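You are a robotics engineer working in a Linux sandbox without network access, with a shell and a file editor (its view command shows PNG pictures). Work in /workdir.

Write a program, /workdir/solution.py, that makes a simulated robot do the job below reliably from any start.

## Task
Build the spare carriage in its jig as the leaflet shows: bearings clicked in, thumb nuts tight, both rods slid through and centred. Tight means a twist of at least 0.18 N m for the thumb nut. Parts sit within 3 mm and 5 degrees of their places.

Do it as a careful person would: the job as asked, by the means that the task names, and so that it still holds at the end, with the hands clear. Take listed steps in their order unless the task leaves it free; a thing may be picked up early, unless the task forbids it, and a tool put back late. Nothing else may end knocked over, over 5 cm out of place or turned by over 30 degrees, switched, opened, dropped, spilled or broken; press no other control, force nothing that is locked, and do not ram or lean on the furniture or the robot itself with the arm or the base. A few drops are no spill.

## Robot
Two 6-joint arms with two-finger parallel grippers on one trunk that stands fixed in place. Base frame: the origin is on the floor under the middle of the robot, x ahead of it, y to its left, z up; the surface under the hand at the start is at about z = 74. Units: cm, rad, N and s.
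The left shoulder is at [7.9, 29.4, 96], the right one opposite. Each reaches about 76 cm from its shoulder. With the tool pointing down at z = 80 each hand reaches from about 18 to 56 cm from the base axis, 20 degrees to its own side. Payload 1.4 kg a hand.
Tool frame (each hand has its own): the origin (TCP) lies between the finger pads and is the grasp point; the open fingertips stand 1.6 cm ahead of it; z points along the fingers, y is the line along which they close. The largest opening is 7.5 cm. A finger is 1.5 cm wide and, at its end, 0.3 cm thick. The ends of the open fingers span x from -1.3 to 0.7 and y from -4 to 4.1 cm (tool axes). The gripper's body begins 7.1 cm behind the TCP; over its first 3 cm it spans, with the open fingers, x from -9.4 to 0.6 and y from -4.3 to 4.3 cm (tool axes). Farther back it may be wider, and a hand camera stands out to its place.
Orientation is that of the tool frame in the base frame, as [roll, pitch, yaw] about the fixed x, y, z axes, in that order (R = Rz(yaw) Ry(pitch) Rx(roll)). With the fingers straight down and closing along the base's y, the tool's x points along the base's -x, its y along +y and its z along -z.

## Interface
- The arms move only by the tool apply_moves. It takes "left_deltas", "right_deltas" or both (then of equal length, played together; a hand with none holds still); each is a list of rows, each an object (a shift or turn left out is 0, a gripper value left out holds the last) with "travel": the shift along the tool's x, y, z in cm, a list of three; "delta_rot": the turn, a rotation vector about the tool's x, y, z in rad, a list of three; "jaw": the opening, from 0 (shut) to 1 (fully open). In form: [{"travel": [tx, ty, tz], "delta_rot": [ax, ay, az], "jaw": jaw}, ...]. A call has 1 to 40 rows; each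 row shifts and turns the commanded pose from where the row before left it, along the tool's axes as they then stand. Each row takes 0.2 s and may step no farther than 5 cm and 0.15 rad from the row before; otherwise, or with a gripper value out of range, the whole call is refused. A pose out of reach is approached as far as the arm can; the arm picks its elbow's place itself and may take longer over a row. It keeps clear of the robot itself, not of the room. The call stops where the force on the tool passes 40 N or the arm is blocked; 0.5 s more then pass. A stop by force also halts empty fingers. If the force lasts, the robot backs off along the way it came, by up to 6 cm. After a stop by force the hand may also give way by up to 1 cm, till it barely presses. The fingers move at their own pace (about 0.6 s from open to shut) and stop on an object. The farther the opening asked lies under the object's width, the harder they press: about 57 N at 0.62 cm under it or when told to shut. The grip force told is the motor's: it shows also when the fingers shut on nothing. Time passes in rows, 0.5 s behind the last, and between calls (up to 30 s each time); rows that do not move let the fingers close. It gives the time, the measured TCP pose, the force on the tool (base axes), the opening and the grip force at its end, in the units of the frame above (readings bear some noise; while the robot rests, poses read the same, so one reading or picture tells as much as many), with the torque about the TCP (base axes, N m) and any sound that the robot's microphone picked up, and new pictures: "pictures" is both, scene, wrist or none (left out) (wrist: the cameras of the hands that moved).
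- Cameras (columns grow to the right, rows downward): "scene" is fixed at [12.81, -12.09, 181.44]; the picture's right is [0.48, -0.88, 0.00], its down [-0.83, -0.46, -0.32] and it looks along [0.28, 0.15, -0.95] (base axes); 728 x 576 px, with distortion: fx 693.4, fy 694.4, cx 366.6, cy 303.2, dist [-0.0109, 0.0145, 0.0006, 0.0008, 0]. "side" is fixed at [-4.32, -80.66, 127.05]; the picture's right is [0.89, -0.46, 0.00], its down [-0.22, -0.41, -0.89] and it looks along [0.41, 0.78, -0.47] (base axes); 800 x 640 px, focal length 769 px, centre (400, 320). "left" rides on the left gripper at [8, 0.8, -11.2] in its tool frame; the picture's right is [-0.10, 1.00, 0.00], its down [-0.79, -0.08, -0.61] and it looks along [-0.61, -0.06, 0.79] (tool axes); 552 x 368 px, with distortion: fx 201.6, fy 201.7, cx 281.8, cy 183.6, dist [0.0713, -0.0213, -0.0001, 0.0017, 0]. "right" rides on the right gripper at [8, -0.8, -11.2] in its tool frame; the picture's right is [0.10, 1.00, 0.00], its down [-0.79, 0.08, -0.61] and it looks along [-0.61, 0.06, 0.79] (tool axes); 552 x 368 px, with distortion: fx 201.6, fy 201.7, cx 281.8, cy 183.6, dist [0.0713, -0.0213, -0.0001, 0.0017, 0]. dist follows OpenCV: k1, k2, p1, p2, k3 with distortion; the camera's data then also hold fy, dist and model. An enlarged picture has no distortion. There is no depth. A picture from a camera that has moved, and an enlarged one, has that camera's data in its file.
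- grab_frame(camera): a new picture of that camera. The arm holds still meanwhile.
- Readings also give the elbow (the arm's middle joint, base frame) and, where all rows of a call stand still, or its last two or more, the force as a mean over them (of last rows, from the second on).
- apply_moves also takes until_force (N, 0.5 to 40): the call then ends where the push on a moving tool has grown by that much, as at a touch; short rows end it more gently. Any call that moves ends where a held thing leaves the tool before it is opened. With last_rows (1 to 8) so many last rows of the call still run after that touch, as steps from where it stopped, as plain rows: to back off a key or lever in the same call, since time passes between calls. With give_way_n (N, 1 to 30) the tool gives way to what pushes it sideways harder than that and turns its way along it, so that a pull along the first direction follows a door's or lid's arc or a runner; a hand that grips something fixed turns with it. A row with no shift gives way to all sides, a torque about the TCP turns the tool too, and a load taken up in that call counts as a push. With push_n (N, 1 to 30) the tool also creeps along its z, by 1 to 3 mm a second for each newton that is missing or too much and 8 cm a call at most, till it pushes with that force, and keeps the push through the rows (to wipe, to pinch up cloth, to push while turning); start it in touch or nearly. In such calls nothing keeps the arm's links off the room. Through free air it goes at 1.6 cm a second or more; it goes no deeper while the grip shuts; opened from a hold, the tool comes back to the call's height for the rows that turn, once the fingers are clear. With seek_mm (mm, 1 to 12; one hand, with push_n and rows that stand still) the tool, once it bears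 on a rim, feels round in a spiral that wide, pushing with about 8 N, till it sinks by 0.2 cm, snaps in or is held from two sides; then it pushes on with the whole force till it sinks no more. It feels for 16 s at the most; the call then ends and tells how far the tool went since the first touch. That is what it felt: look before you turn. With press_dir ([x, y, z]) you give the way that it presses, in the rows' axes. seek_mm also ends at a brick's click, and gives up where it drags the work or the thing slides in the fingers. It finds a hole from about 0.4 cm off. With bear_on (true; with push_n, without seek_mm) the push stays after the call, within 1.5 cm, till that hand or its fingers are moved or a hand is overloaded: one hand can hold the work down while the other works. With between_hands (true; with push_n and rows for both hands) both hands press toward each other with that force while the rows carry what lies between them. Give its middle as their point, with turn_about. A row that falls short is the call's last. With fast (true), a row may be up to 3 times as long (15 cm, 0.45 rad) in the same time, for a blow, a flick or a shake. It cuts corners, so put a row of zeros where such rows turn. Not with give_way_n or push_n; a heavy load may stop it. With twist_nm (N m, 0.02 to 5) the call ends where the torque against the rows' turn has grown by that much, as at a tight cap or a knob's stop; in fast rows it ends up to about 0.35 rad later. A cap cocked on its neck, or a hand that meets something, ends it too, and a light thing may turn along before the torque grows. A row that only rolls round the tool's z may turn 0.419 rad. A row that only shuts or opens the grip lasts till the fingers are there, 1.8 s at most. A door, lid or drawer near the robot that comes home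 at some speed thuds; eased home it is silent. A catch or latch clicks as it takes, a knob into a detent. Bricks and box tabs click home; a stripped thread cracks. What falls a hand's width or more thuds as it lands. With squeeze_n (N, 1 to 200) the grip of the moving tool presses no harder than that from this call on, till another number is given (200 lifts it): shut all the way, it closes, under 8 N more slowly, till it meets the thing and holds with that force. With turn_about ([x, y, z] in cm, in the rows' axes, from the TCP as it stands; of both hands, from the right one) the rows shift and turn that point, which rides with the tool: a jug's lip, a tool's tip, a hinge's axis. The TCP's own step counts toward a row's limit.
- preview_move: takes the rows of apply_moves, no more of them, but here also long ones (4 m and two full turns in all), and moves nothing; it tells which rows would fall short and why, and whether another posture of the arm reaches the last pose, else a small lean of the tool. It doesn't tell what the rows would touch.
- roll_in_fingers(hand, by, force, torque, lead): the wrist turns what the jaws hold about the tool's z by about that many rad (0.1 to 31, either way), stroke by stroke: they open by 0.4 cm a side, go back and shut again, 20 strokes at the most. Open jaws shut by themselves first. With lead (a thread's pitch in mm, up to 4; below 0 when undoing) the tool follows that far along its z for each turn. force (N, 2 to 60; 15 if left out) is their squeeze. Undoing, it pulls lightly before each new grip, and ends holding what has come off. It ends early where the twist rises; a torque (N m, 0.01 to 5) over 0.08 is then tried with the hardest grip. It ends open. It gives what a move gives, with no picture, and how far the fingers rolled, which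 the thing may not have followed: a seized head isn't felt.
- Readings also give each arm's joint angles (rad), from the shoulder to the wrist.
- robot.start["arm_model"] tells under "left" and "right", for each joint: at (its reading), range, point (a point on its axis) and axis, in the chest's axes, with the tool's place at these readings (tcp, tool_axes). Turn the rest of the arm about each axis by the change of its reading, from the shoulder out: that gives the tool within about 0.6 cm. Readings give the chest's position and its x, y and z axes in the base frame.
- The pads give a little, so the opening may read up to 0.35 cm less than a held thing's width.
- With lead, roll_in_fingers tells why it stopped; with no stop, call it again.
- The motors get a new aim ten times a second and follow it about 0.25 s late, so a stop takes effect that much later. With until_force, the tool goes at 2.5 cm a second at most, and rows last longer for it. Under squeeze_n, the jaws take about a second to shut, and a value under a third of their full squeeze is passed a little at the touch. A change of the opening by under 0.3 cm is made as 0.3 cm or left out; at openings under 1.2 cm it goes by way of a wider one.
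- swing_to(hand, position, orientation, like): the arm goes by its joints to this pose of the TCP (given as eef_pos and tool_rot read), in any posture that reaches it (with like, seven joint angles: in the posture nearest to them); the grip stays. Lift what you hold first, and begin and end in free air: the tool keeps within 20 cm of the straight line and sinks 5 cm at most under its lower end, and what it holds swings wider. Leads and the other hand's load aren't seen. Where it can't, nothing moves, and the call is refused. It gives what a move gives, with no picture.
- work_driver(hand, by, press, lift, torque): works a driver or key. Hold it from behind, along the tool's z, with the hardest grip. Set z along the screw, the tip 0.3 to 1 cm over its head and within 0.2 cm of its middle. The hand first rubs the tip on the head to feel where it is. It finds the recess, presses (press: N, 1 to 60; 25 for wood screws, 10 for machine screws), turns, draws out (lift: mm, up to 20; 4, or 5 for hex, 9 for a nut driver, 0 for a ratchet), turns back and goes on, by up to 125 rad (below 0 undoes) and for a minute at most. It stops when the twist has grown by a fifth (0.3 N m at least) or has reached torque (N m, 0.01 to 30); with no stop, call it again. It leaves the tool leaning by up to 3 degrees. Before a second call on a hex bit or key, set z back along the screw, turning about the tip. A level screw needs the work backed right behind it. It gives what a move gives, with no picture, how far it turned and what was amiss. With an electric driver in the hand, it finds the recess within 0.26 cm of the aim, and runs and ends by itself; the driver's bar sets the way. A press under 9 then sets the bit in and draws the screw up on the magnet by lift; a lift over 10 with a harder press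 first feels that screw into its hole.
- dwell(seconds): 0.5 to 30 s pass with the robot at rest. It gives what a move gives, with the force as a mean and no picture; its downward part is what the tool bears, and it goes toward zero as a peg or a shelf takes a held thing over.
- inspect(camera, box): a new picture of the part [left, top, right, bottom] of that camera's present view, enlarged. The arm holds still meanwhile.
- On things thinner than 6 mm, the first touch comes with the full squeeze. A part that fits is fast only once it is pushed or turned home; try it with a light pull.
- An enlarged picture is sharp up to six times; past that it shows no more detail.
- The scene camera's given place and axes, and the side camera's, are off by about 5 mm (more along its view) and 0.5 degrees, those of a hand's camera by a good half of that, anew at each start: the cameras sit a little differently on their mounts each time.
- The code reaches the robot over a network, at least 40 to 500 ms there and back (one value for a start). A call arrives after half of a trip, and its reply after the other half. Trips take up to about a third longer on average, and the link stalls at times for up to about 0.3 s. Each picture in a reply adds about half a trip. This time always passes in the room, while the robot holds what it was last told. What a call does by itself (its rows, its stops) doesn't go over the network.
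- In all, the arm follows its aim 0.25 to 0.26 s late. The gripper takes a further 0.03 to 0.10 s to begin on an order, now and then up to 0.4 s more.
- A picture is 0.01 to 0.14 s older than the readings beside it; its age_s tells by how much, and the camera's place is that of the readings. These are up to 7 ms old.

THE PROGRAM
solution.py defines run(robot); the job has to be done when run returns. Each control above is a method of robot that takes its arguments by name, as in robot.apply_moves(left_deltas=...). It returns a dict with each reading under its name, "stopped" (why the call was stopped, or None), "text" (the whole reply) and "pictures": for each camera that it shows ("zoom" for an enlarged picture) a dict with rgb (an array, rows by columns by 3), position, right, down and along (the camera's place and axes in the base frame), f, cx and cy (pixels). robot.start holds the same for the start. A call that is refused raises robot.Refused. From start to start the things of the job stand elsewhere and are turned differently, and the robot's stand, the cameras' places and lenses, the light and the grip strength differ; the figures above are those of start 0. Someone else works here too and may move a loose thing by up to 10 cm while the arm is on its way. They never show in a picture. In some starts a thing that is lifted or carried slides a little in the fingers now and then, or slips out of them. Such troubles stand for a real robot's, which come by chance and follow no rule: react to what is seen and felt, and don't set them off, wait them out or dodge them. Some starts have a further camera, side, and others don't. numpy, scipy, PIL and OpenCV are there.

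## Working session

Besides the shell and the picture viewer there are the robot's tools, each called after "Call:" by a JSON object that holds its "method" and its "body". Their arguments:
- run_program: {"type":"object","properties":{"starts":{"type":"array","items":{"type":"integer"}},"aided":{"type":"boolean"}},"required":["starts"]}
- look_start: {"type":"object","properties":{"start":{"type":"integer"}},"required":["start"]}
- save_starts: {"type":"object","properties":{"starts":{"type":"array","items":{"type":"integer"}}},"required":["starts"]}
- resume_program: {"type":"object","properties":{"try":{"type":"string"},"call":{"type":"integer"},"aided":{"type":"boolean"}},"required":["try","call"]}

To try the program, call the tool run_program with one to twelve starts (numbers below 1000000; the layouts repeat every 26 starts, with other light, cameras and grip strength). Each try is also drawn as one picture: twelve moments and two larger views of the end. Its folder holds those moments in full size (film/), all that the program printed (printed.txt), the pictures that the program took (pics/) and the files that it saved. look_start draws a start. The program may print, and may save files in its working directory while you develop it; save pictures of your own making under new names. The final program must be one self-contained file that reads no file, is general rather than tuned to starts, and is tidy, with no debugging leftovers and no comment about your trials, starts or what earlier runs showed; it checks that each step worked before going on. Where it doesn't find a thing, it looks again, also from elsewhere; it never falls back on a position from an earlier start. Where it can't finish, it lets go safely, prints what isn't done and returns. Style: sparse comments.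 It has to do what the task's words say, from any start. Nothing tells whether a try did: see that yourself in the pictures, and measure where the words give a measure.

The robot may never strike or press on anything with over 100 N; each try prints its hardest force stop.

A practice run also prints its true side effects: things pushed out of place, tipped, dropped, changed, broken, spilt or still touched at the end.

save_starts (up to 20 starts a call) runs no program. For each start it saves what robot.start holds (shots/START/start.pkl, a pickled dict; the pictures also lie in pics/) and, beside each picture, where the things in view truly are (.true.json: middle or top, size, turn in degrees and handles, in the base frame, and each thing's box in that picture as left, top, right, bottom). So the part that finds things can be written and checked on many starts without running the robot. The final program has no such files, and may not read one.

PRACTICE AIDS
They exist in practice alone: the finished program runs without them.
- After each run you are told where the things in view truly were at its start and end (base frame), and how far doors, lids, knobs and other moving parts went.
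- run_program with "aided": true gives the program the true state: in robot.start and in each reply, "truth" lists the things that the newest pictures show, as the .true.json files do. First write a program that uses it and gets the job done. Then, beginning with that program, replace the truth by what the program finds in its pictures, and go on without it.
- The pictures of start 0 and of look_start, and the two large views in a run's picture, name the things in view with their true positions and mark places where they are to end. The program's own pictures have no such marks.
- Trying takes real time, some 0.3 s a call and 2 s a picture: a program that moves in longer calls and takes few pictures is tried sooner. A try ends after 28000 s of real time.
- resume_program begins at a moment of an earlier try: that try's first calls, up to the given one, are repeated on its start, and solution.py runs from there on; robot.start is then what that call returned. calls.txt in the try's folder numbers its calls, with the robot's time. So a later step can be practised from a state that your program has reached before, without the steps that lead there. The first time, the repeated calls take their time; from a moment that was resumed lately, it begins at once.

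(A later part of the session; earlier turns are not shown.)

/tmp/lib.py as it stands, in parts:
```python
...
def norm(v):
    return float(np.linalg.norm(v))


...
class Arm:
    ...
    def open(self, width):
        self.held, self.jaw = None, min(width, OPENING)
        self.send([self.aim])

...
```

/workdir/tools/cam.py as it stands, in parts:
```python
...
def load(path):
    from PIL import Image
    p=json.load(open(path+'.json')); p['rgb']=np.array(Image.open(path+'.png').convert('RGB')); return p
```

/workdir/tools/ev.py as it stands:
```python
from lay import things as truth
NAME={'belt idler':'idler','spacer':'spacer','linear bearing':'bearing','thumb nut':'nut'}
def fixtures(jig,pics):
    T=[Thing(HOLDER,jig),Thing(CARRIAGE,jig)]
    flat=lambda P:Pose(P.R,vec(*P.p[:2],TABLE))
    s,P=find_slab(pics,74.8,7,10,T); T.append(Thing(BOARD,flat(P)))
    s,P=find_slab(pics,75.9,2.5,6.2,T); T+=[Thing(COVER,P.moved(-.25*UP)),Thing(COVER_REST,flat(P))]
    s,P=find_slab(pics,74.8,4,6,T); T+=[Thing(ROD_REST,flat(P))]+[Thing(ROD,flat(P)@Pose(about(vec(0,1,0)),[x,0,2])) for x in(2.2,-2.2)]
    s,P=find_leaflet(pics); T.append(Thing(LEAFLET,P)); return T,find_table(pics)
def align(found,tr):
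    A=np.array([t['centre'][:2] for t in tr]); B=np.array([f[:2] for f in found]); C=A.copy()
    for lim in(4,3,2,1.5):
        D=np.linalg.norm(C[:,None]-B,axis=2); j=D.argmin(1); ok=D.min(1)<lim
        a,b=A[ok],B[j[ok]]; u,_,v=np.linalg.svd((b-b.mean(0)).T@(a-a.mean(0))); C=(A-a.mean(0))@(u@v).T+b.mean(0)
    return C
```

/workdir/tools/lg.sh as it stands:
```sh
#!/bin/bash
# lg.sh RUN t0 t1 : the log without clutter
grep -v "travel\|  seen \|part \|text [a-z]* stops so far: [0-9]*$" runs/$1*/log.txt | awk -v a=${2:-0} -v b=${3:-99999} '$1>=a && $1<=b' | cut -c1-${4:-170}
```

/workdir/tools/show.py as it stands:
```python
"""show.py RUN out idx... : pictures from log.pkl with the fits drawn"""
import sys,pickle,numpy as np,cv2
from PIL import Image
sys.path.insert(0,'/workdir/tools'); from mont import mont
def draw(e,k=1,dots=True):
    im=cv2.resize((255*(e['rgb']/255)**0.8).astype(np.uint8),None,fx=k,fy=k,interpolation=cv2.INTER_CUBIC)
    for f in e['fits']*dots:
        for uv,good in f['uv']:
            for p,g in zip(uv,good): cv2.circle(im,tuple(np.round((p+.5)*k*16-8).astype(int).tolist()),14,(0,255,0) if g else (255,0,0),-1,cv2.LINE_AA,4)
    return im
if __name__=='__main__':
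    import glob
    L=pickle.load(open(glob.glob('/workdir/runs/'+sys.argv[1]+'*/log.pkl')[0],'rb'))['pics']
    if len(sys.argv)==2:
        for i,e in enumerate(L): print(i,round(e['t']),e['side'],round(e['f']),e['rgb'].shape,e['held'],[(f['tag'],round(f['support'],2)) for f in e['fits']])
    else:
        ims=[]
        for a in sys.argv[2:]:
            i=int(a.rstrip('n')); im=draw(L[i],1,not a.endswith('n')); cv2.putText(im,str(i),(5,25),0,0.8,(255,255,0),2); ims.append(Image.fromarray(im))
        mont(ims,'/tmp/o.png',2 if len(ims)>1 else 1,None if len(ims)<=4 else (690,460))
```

```bash
cd /workdir && cat > /tmp/q5.py <<'E'
import pickle,glob,numpy as np
rows=[]
for f in glob.glob('runs/02[12]*/log.pkl'):
    for t in pickle.load(open(f,'rb'))['trace']:
        if np.abs(t['load']).max()==0: rows.append((t['q'][2],t['aim'][2],np.linalg.norm(t['F'])))
r=np.array(rows)
for a,b in zip([.24,.33,.36,.39,.42,.45,.48,.52,.56,.6,.7,.8,1.0],[.33,.36,.39,.42,.45,.48,.52,.56,.6,.7,.8,1.0,3]):
    m=(r[:,0]>=a)&(r[:,0]<b)
    if m.any(): print(a,b,m.sum(),np.percentile(r[m,2],[50,90,100]).round(1))
E
python /tmp/q5.py; cat tools/planall.py
```

```text
0.24 0.33 3 [5.1 7.5 8.1]
0.33 0.36 3 [6.9 7.8 8. ]
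0.36 0.39 7 [4.6 8.6 8.6]
0.39 0.42 17 [ 5.5 10.3 17.5]
0.42 0.45 12 [ 6.9  9.8 36.1]
0.45 0.48 23 [11.1 16.7 26.8]
0.48 0.52 50 [ 7.  13.7 15.1]
0.52 0.56 70 [ 9.2 14.2 23.3]
0.56 0.6 101 [11.1 14.7 16.3]
0.6 0.7 220 [10.9 15.3 17. ]
0.7 0.8 523 [ 7.2 14.7 17.5]
0.8 1.0 1838 [ 7.2 14.3 17. ]
1.0 3 6410 [ 4.9 10.9 29.3]
exec(open('/tmp/lib.py').read())
import sys; sys.path.insert(0,'tools'); exec(open('tools/ev.py').read())
def fake(n):
    jig,pics=load10(n); pics=[p for p in pics if p.tag in('near','far','jig')]
    job=Job.__new__(Job); job.arms=job.right,job.left=Arm.__new__(Arm),Arm.__new__(Arm)
    for a,s,sg in zip(job.arms,('right','left'),(-1,1)):
        a.side,a.sign,a.kin,a.errors,a.trim,a.held=s,sg,Kinematics(s,vec(6,30*sg,96)),USUAL,Pose(),None
    job.things=[Thing(PLATFORM, Pose(p=TABLE * UP)),Thing(HOLDER,jig),Thing(CARRIAGE,jig)]; job.jig=jig
    job.find_fixtures(pics); job.list_parts([p for p in pics if p.side=='left']); return job
for n in map(int,sys.argv[1:]):
    job=fake(n); print(n,job.jig.p)
    for kind,pose in STEPS:
        place=job.jig@pose; ts=sorted(job.loose(kind),key=lambda t:norm(t.pose.p-place.p))
        if not ts: continue
        t0=time.time(); r=job.choose(ts[0],place,job.arms); 
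        print(' ',kind.name,ts[0].pose.p,'%.1fs'%(time.time()-t0),r and ('%.2f'%r[0],r[1].side,r[3],r[2].tool.R[:,2],tuple(map(int,r[2].key))))
        ts[0].pose,ts[0].mounted=place,True
```

```bash
cd /workdir && grep -h "rake\|   at \[\|   end \[" runs/02[12]*/log.txt | cut -c1-190 | head -60; tools/lg.sh 022_start4169 0 700 170 | grep "plan\|rake\|STUCK\|stage\|measure b"
```

```text
   516 c374 rake bearing [74.13 39.38 74.75] left [ 0.79  0.38 -0.48] [ 0.44 -0.9  -0.  ] [1.97 0.96 0.63] [-2.7  -1.31 -0.  ] spare 2.22
   524 c379   at [-0.08  0.   -0.15]
   528 c381   end [-0.24  0.33 -0.21]
   566 c393 rake bearing [72.92 37.82 74.75] left [ 0.76  0.35 -0.54] [ 0.42 -0.91 -0.  ] [1.94 0.89 0.55] [-2.73 -1.25 -0.  ] spare 2.35
    self.rake(thing)
  File "solution.py", line 1922, in rake
   594 c395 rake spacer [72.6  2.8 75.1] left [ 0.67 -0.56 -0.48] [ 0.65  0.76 -0.  ] [ 1.39 -1.17  0.96] [-4.58  3.87 -0.  ] spare 2.30
   602 c398   at [ 0.01  0.09 -0.01]
   609 c400   end [-0.03  0.34  0.03]
   594 c399 rake bearing [74.45 39.16 74.75] left [ 0.79  0.38 -0.48] [ 0.43 -0.9  -0.  ] [1.98 0.95 0.63] [-2.71 -1.3  -0.  ] spare 2.11
   601 c402   at [-0.05  0.   -0.15]
   604 c404   end [-0.28  0.33 -0.05]
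   728 c548 rake idler [80.18 33.37 74.7 ] left [ 0.79  0.3  -0.54] [ 0.35 -0.94 -0.  ] [1.4  0.53 0.67] [-5.62 -2.11 -0.  ] spare 1.06
   733 c550   at [-0.04 -0.05 -0.08]
   739 c552   end [-0.18 -0.27 -0.02]
   884 c559 rake idler [80.67 22.95 74.7 ] left [ 0.84  0.04 -0.54] [ 0.05 -1.   -0.  ] [1.9  0.09 0.5 ] [-5.99 -0.27 -0.  ] spare 1.04
   893 c564   at [-0.02 -0.07 -0.36]
   899 c566   end [-0.28 -0.24 -0.29]
   611 c427 rake nut [77.66 23.8  74.65] left [ 0.81 -0.34 -0.48] [ 0.39  0.92 -0.  ] [ 2.09 -0.89  0.52] [-5.53  2.34 -0.  ] spare 1.89
   618 c431   at [0.05 0.05 0.06]
   624 c433   end [0.08 0.38 0.26]
    75 c49 plan bearing [55.8  10.98 74.75] [0.23 0.97 0.  ] left margin None merit 2.89 z [ 0.06 -0.57 -0.82] y [0.99 0.11 0.  ]
    92 c51 plan bearing [56.18 11.13 75.21] [-0.26  0.86  0.44] left margin None merit 2.50 z [ 0.17 -0.55 -0.82] y [0.96 0.3  0.  ]
    95 c54 measure bearing 0.41 205 [ 0.15 -0.43 -0.28] [-0.35  0.81  0.47]
    97 c55 plan bearing [53.38 27.13 75.55] [-0.57  0.82 -0.  ] left margin 1.00 merit 2.15 z [ 0.63  0.44 -0.64] y [-0.57  0.82  0.  ]
   104 c57 plan bearing [54.46 27.83 75.55] [-0.67  0.75 -0.  ] left margin 1.00 merit 1.44 z [ 0.57  0.51 -0.64] y [-0.67  0.75  0.  ]
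   107 c60 measure bearing 0.78 205 [-0.95 -0.58  0.1 ] [-0.59  0.81  0.01]
   159 c101 plan bearing [61.82  3.69 77.35] [-0.01  1.    0.  ] left margin 1.00 merit 1.74 z [ 0.73  0.01 -0.68] y [-0.01  1.    0.  ]
   161 c104 measure bearing 0.75 115 [-0.06  0.06  0.01] [-0.    1.    0.01]
   161 c104 plan bearing [61.75  3.75 77.35] [-0.  1.  0.] left margin 1.00 merit 1.67 z [ 0.73  0.   -0.68] y [-0.  1.  0.]
   164 c107 measure bearing 0.76 70 [-0.1   0.03 -0.24] [ 0.1   0.99 -0.06]
   173 c113 plan bearing [61.65  3.78 77.35] [0.1 1.  0. ] left margin 1.00 merit 1.72 z [ 0.69 -0.07 -0.72] y [0.1 1.  0. ]
   175 c116 measure bearing 0.75 106 [ 0.02 -0.08  0.08] [ 0.05  1.   -0.02]
   175 c116 plan bearing [61.67  3.7  77.35] [0.05 1.   0.  ] left margin 1.00 merit 1.66 z [ 0.73 -0.03 -0.68] y [0.05 1.   0.  ]
   178 c119 measure bearing 0.86 69 [ 0.04 -0.08 -0.16] [ 0.02  1.   -0.  ]
   190 c128 plan bearing [56.18 11.13 75.21] [-0.26  0.86  0.44] left margin None merit 3.03 z [ 0.15 -0.48 -0.87] y [0.96 0.3  0.  ]
   197 c130 plan bearing [55.72 11.11 75.2 ] [0.04 0.9  0.44] left margin None merit 2.37 z [ 0.08 -0.57 -0.82] y [0.99 0.13 0.  ]
   201 c133 measure bearing 0.64 212 [-0.03  0.11  0.12] [0.03 0.9  0.44]
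   211 c141 stage [44.95  4.16 75.85] [0.02 0.97 0.23]
   224 c148 plan bearing [45.23  3.4  74.75] [0.02 1.   0.  ] left margin None merit 4.83 z [ 0.17 -0.   -0.98] y [0.02 1.   0.  ]
   233 c150 plan bearing [44.95  3.07 74.75] [0.03 1.   0.  ] left margin None merit 4.74 z [ 0.17 -0.01 -0.98] y [0.03 1.   0.  ]
   237 c153 measure bearing 0.62 150 [0.1  0.03 0.1 ] [ 0.01  1.   -0.01]
   246 c160 stage [44.49  3.48 75.99] [-0.01  1.    0.  ]
   256 c167 plan bearing [45.16  3.57 74.75] [-0.01  1.    0.  ] left margin None merit 4.75 z [ 0.17  0.   -0.98] y [-0.01  1.    0.  ]
   259 c169 plan bearing [44.93  3.48 74.75] [0.02 1.   0.  ] left margin None merit 4.75 z [ 0.17 -0.   -0.98] y [0.02 1.   0.  ]
   264 c172 measure bearing 0.84 140 [ 0.2   0.05 -0.03] [-0.02  1.    0.03]
   273 c180 stage [44.93  3.49 76.08] [-0.  1. -0.]
   284 c187 plan bearing [45.21  3.33 74.75] [-0.  1. -0.] left margin None merit 4.77 z [ 0.17  0.   -0.98] y [-0.  1.  0.]
   288 c189 plan bearing [45.1   3.2  74.75] [-0.  1.  0.] left margin None merit 4.75 z [ 0.17  0.   -0.98] y [-0.  1.  0.]
   293 c192 measure bearing 0.73 172 [-0.09  0.05  0.02] [ 0.  1. -0.]
   300 c198 stage [44.92  3.49 75.96] [ 0.  1. -0.]
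   310 c204 plan bearing [45.11  3.44 74.75] [ 0.01  1.   -0.  ] left margin None merit 4.76 z [ 0.17 -0.   -0.98] y [0.01 1.   0.  ]
   313 c206 plan bearing [45.13  3.24 74.89] [ 0.11  0.99 -0.12] left margin None merit 4.66 z [ 0.17 -0.02 -0.98] y [0.11 0.99 0.  ]
   318 c209 measure bearing 0.83 167 [-0.15  0.1  -0.2 ] [ 0.06  1.   -0.02]
   327 c217 stage [44.85  3.5  75.98] [-0.    1.   -0.01]
   336 c223 plan bearing [44.92  3.53 74.75] [-0.  1. -0.] left margin None merit 4.74 z [ 0.17  0.   -0.98] y [-0.  1.  0.]
   340 c225 plan bearing [44.89  3.46 74.75] [-0.02  1.   -0.  ] left margin None merit 4.74 z [ 0.17  0.   -0.98] y [-0.02  1.    0.  ]
   344 c228 measure bearing 0.67 173 [-0.08  0.05  0.02] [-0.01  1.   -0.  ]
   351 c233 stage [44.87  3.49 76.04] [-0.  1.  0.]
   360 c239 plan bearing [45.14  3.44 74.75] [0. 1. 0.] left margin None merit 4.76 z [ 0.17 -0.   -0.98] y [0. 1. 0.]
   364 c241 plan bearing [45.1   3.42 74.75] [-0.02  1.   -0.  ] left margin None merit 4.74 z [ 0.17  0.   -0.98] y [-0.02  1.    0.  ]
   368 c244 measure bearing 0.88 128 [ 0.13 -0.02 -0.2 ] [-0.01  1.    0.02]
   380 c253 stage [44.95  3.51 75.88] [0.02 1.   0.  ]
   389 c259 STUCK no bearing could be fetched
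   399 c263 plan bearing [44.93  3.49 74.75] [0.02 1.   0.  ] right margin 1.00 merit 2.19 z [ 0.77 -0.01 -0.64] y [0.02 1.   0.  ]
   407 c266 plan bearing [44.59  3.65 74.75] [ 0.07  1.   -0.  ] right margin 1.00 merit 2.14 z [ 0.76 -0.05 -0.64] y [0.07 1.   0.  ]
   410 c269 measure bearing 0.65 175 [-0.16 -0.04 -0.  ] [ 0.03  1.   -0.01]
   452 c302 plan bearing [50.15 42.3  74.75] [-0.98  0.19 -0.  ] left margin 1.00 merit 2.30 z [ 0.05  0.25 -0.97] y [-0.98  0.19  0.  ]
   463 c306 plan bearing [50.63 42.69 74.75] [-0.98  0.2   0.  ] left margin 1.00 merit 2.29 z [ 0.05  0.25 -0.97] y [-0.98  0.2   0.  ]
   467 c309 measure bearing 0.72 173 [-0.08  0.1  -0.1 ] [-0.98  0.2  -0.  ]
   475 c316 stage [45.06  3.52 75.88] [-0.01  1.    0.01]
   488 c322 plan bearing [45.14  3.36 74.75] [-0.01  1.    0.  ] left margin 1.00 merit 2.35 z [ 0.26  0.   -0.97] y [-0.01  1.    0.  ]
   491 c324 plan bearing [45.03  3.31 74.9 ] [ 0.08  0.99 -0.13] left margin 1.00 merit 2.25 z [ 0.26 -0.02 -0.97] y [0.08 1.   0.  ]
   494 c327 measure bearing 0.75 130 [-0.04  0.13 -0.15] [-0.03  1.    0.03]
   507 c337 stage [44.53  3.53 75.95] [-0.01  1.    0.02]
   518 c344 plan bearing [45.12  3.4  74.75] [-0.01  1.    0.  ] left margin 1.00 merit 2.35 z [ 0.26  0.   -0.97] y [-0.01  1.    0.  ]
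   521 c346 plan bearing [44.95  3.38 74.75] [-0.04  1.   -0.  ] left margin 1.00 merit 2.32 z [ 0.26  0.01 -0.97] y [-0.04  1.    0.  ]
   526 c349 measure bearing 0.80 174 [-0.12  0.01  0.09] [-0.01  1.    0.01]
   594 c399 measure bearing 0.82 143 [-0.25 -0.22  0.14] [-0.78  0.63  0.03]
   594 c399 rake bearing [74.45 39.16 74.75] left [ 0.79  0.38 -0.48] [ 0.43 -0.9  -0.  ] [1.98 0.95 0.63] [-2.71 -1.3  -0.  ] spare 2.11
   608 c407 plan bearing [71.74 37.86 74.75] [-0.78  0.63  0.  ] left margin None merit 1.92 z [ 0.78 -0.12 -0.62] y [0.15 0.99 0.  ]
   615 c409 plan bearing [61.71  3.62 77.35] [0.02 1.   0.  ] left margin 1.00 merit 1.81 z [ 0.73 -0.01 -0.68] y [0.02 1.   0.  ]
   620 c412 measure bearing 0.70 86 [0.06 0.15 0.02] [-0.01  1.    0.02]
   620 c412 plan bearing [61.78  3.77 77.35] [-0.01  1.    0.  ] left margin 1.00 merit 1.75 z [ 0.73  0.01 -0.68] y [-0.01  1.    0.  ]
   624 c415 measure bearing 0.74 86 [ 0.16 -0.02 -0.01] [-0.03  1.    0.01]
   683 c457 plan idler [46.16 -4.42 74.7 ] [ 0. -0.  1.] right margin 1.00 merit 2.42 z [ 0.56  0.32 -0.77] y [-0.5   0.87  0.  ]
   689 c459 plan idler [45.79 -4.26 74.7 ] [ 0. -0.  1.] right margin 1.00 merit 2.39 z [ 0.56  0.32 -0.77] y [-0.5   0.87  0.  ]
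```

```bash
cd /workdir && tools/lg.sh 022_start4169 455 548 170 | grep -v "sight\|  text" ; grep -h CHECKPOINT runs/022_start4169/log.txt | head; python tools/show.py 022_start4169 | awk '$2>460 && $2<545'; for r in runs/02[12]*/log.txt; do awk '/ plan /{m=$0} / stage /{ if (m !~ /margin None/) print FILENAME, $1, substr(m,13,30)}' $r; done | cut -c6-
```

```text
   463 c306 plan bearing [50.63 42.69 74.75] [-0.98  0.2   0.  ] left margin 1.00 merit 2.29 z [ 0.05  0.25 -0.97] y [-0.98  0.2   0.  ]
   467 c309 measure bearing 0.72 173 [-0.08  0.1  -0.1 ] [-0.98  0.2  -0.  ]
   472 c313 at grip [-0.14 -0.02  0.03]
   473 c314 shut 2.37 of 2.40
   475 c316 held bearing 0.85 153 1 [ 0.09 -0.02 -0.23 -0.53  1.5  -0.6 ] w 2.37
   475 c316 stage [45.06  3.52 75.88] [-0.01  1.    0.01]
   488 c322 plan bearing [45.14  3.36 74.75] [-0.01  1.    0.  ] left margin 1.00 merit 2.35 z [ 0.26  0.   -0.97] y [-0.01  1.    0.  ]
   491 c324 glimpse 0.44 103 [ 0.18 -0.    0.02]
   491 c324 plan bearing [45.03  3.31 74.9 ] [ 0.08  0.99 -0.13] left margin 1.00 merit 2.25 z [ 0.26 -0.02 -0.97] y [0.08 1.   0.  ]
   494 c327 measure bearing 0.75 130 [-0.04  0.13 -0.15] [-0.03  1.    0.03]
   503 c334 at grip [ 0.41 -0.23  0.32]
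   504 c335 shut 2.37 of 2.40
   507 c337 held bearing 0.91 128 1 [-0.09 -0.03  0.06 -0.91 -0.29 -0.36] w 2.37
   507 c337 stage [44.53  3.53 75.95] [-0.01  1.    0.02]
   518 c344 plan bearing [45.12  3.4  74.75] [-0.01  1.    0.  ] left margin 1.00 merit 2.35 z [ 0.26  0.   -0.97] y [-0.01  1.    0.  ]
   521 c346 glimpse 0.45 112 [0.16 0.03 0.02]
   521 c346 plan bearing [44.95  3.38 74.75] [-0.04  1.   -0.  ] left margin 1.00 merit 2.32 z [ 0.26  0.01 -0.97] y [-0.04  1.    0.  ]
   526 c349 measure bearing 0.80 174 [-0.12  0.01  0.09] [-0.01  1.    0.01]
   529 c351 at grip [ 0.02 -0.04  0.05]
   530 c352 shut 2.37 of 2.40
   533 c354 held bearing 0.80 145 1 [-0.11  0.01  0.1   0.38  8.41 -0.2 ] w 2.37
   533 c354 CHECKPOINT held call 354
   535 c357 held bearing 0.82 133 1 [ 0.05  0.   -0.05 -1.02 -0.58 -0.05] w 2.37
   537 c360 held bearing 0.84 110 1 [-0.03 -0.    0.03 -0.21  0.36 -0.42] w 2.37
   537 c360 register 0.87 1146 [ 0.03  0.09 -0.08] [ 0.04 -0.15 -0.07]
   537 c360 line up [-0.12  0.23 -1.91]
   546 c367 on clip [-0.11  0.05 -0.52]
   548 c370 held bearing 0.63 152 1 [-0.02 -0.01  0.05  0.24  1.59  0.  ] w 2.37
   548 c370 register 0.87 1201 [ 0.04 -0.02  0.02] [ 0.01 -0.06  0.07]
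   548 c370 line up [-0.18  0.08 -0.71]
    75 c49 CHECKPOINT bearing call 49
   116 c66 CHECKPOINT held call 66
   132 c79 CHECKPOINT let go call 79
   399 c263 CHECKPOINT bearing call 263
   419 c276 CHECKPOINT held call 276
   438 c291 CHECKPOINT let go call 291
   452 c302 CHECKPOINT bearing call 302
   533 c354 CHECKPOINT held call 354
   560 c379 CHECKPOINT let go call 379
   578 c393 CHECKPOINT bearing call 393
74 463 left 623 (372, 552, 3) None [('seen', 0.93)]
75 467 left 1214 (372, 552, 3) None [('measure', 0.72)]
76 475 left 1213 (372, 552, 3) bearing [('held', 0.85)]
77 491 left 616 (372, 552, 3) None [('glimpse', 0.44), ('seen', 0.71), ('seen', 0.86), ('seen', 1.0)]
78 494 left 1215 (372, 552, 3) None [('measure', 0.75)]
79 507 left 1214 (372, 552, 3) bearing [('held', 0.91)]
80 521 left 604 (372, 552, 3) None [('glimpse', 0.45), ('seen', 0.97), ('seen', 0.75), ('seen', 1.0)]
81 526 left 1214 (372, 552, 3) None [('measure', 0.8)]
82 533 left 1213 (372, 552, 3) bearing [('held', 0.8)]
83 535 left 435 (372, 552, 3) bearing [('sight', 0.91)]
84 535 left 1213 (372, 552, 3) bearing [('held', 0.82)]
85 537 left 1118 (372, 552, 3) bearing [('held', 0.84), ('reg', 0.87)]
86 537 left 636 (372, 552, 3) bearing [('reg', 0.87)]
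021_start3122/log.txt 454 plan bearing [ 43.04 -11.1   7
021_start3129/log.txt 440 plan bearing [50.28 42.74 74.7
021_start3130/log.txt 105 lan bearing [57.39 24.86 75.66
021_start3132/log.txt 800 plan nut [33.36 -9.83 74.86] [
021_start3136/log.txt 775 plan rod [ 32.46 -12.05  76.  
022_start4162/log.txt 118 lan bearing [57.8  -3.15 74.75
022_start4162/log.txt 144 lan bearing [ 52.53 -28.08  74
022_start4162/log.txt 1204 plan nut [60.2  15.29 74.65] [
022_start4163/log.txt 360 plan bearing [40.69 -6.87 74.7
022_start4163/log.txt 515 plan bearing [60.6  38.   74.7
022_start4169/log.txt 475 plan bearing [50.63 42.69 74.7
022_start4169/log.txt 507 plan bearing [45.03  3.31 74.9
022_start4170/log.txt 159 lan bearing [42.66 -1.59 74.84
022_start4170/log.txt 194 plan bearing [44.    1.29 74.9
022_start4170/log.txt 545 plan bearing [73.47 28.9  74.7
022_start4176/log.txt 993 plan nut [51.55 27.57 76.25] [
022_start4182/log.txt 100 lan bearing [43.94 15.24 74.75
022_start4182/log.txt 821 plan nut [40.67  0.56 75.17] [
022_start4182/log.txt 958 plan nut [40.6   0.26 74.99] [
```

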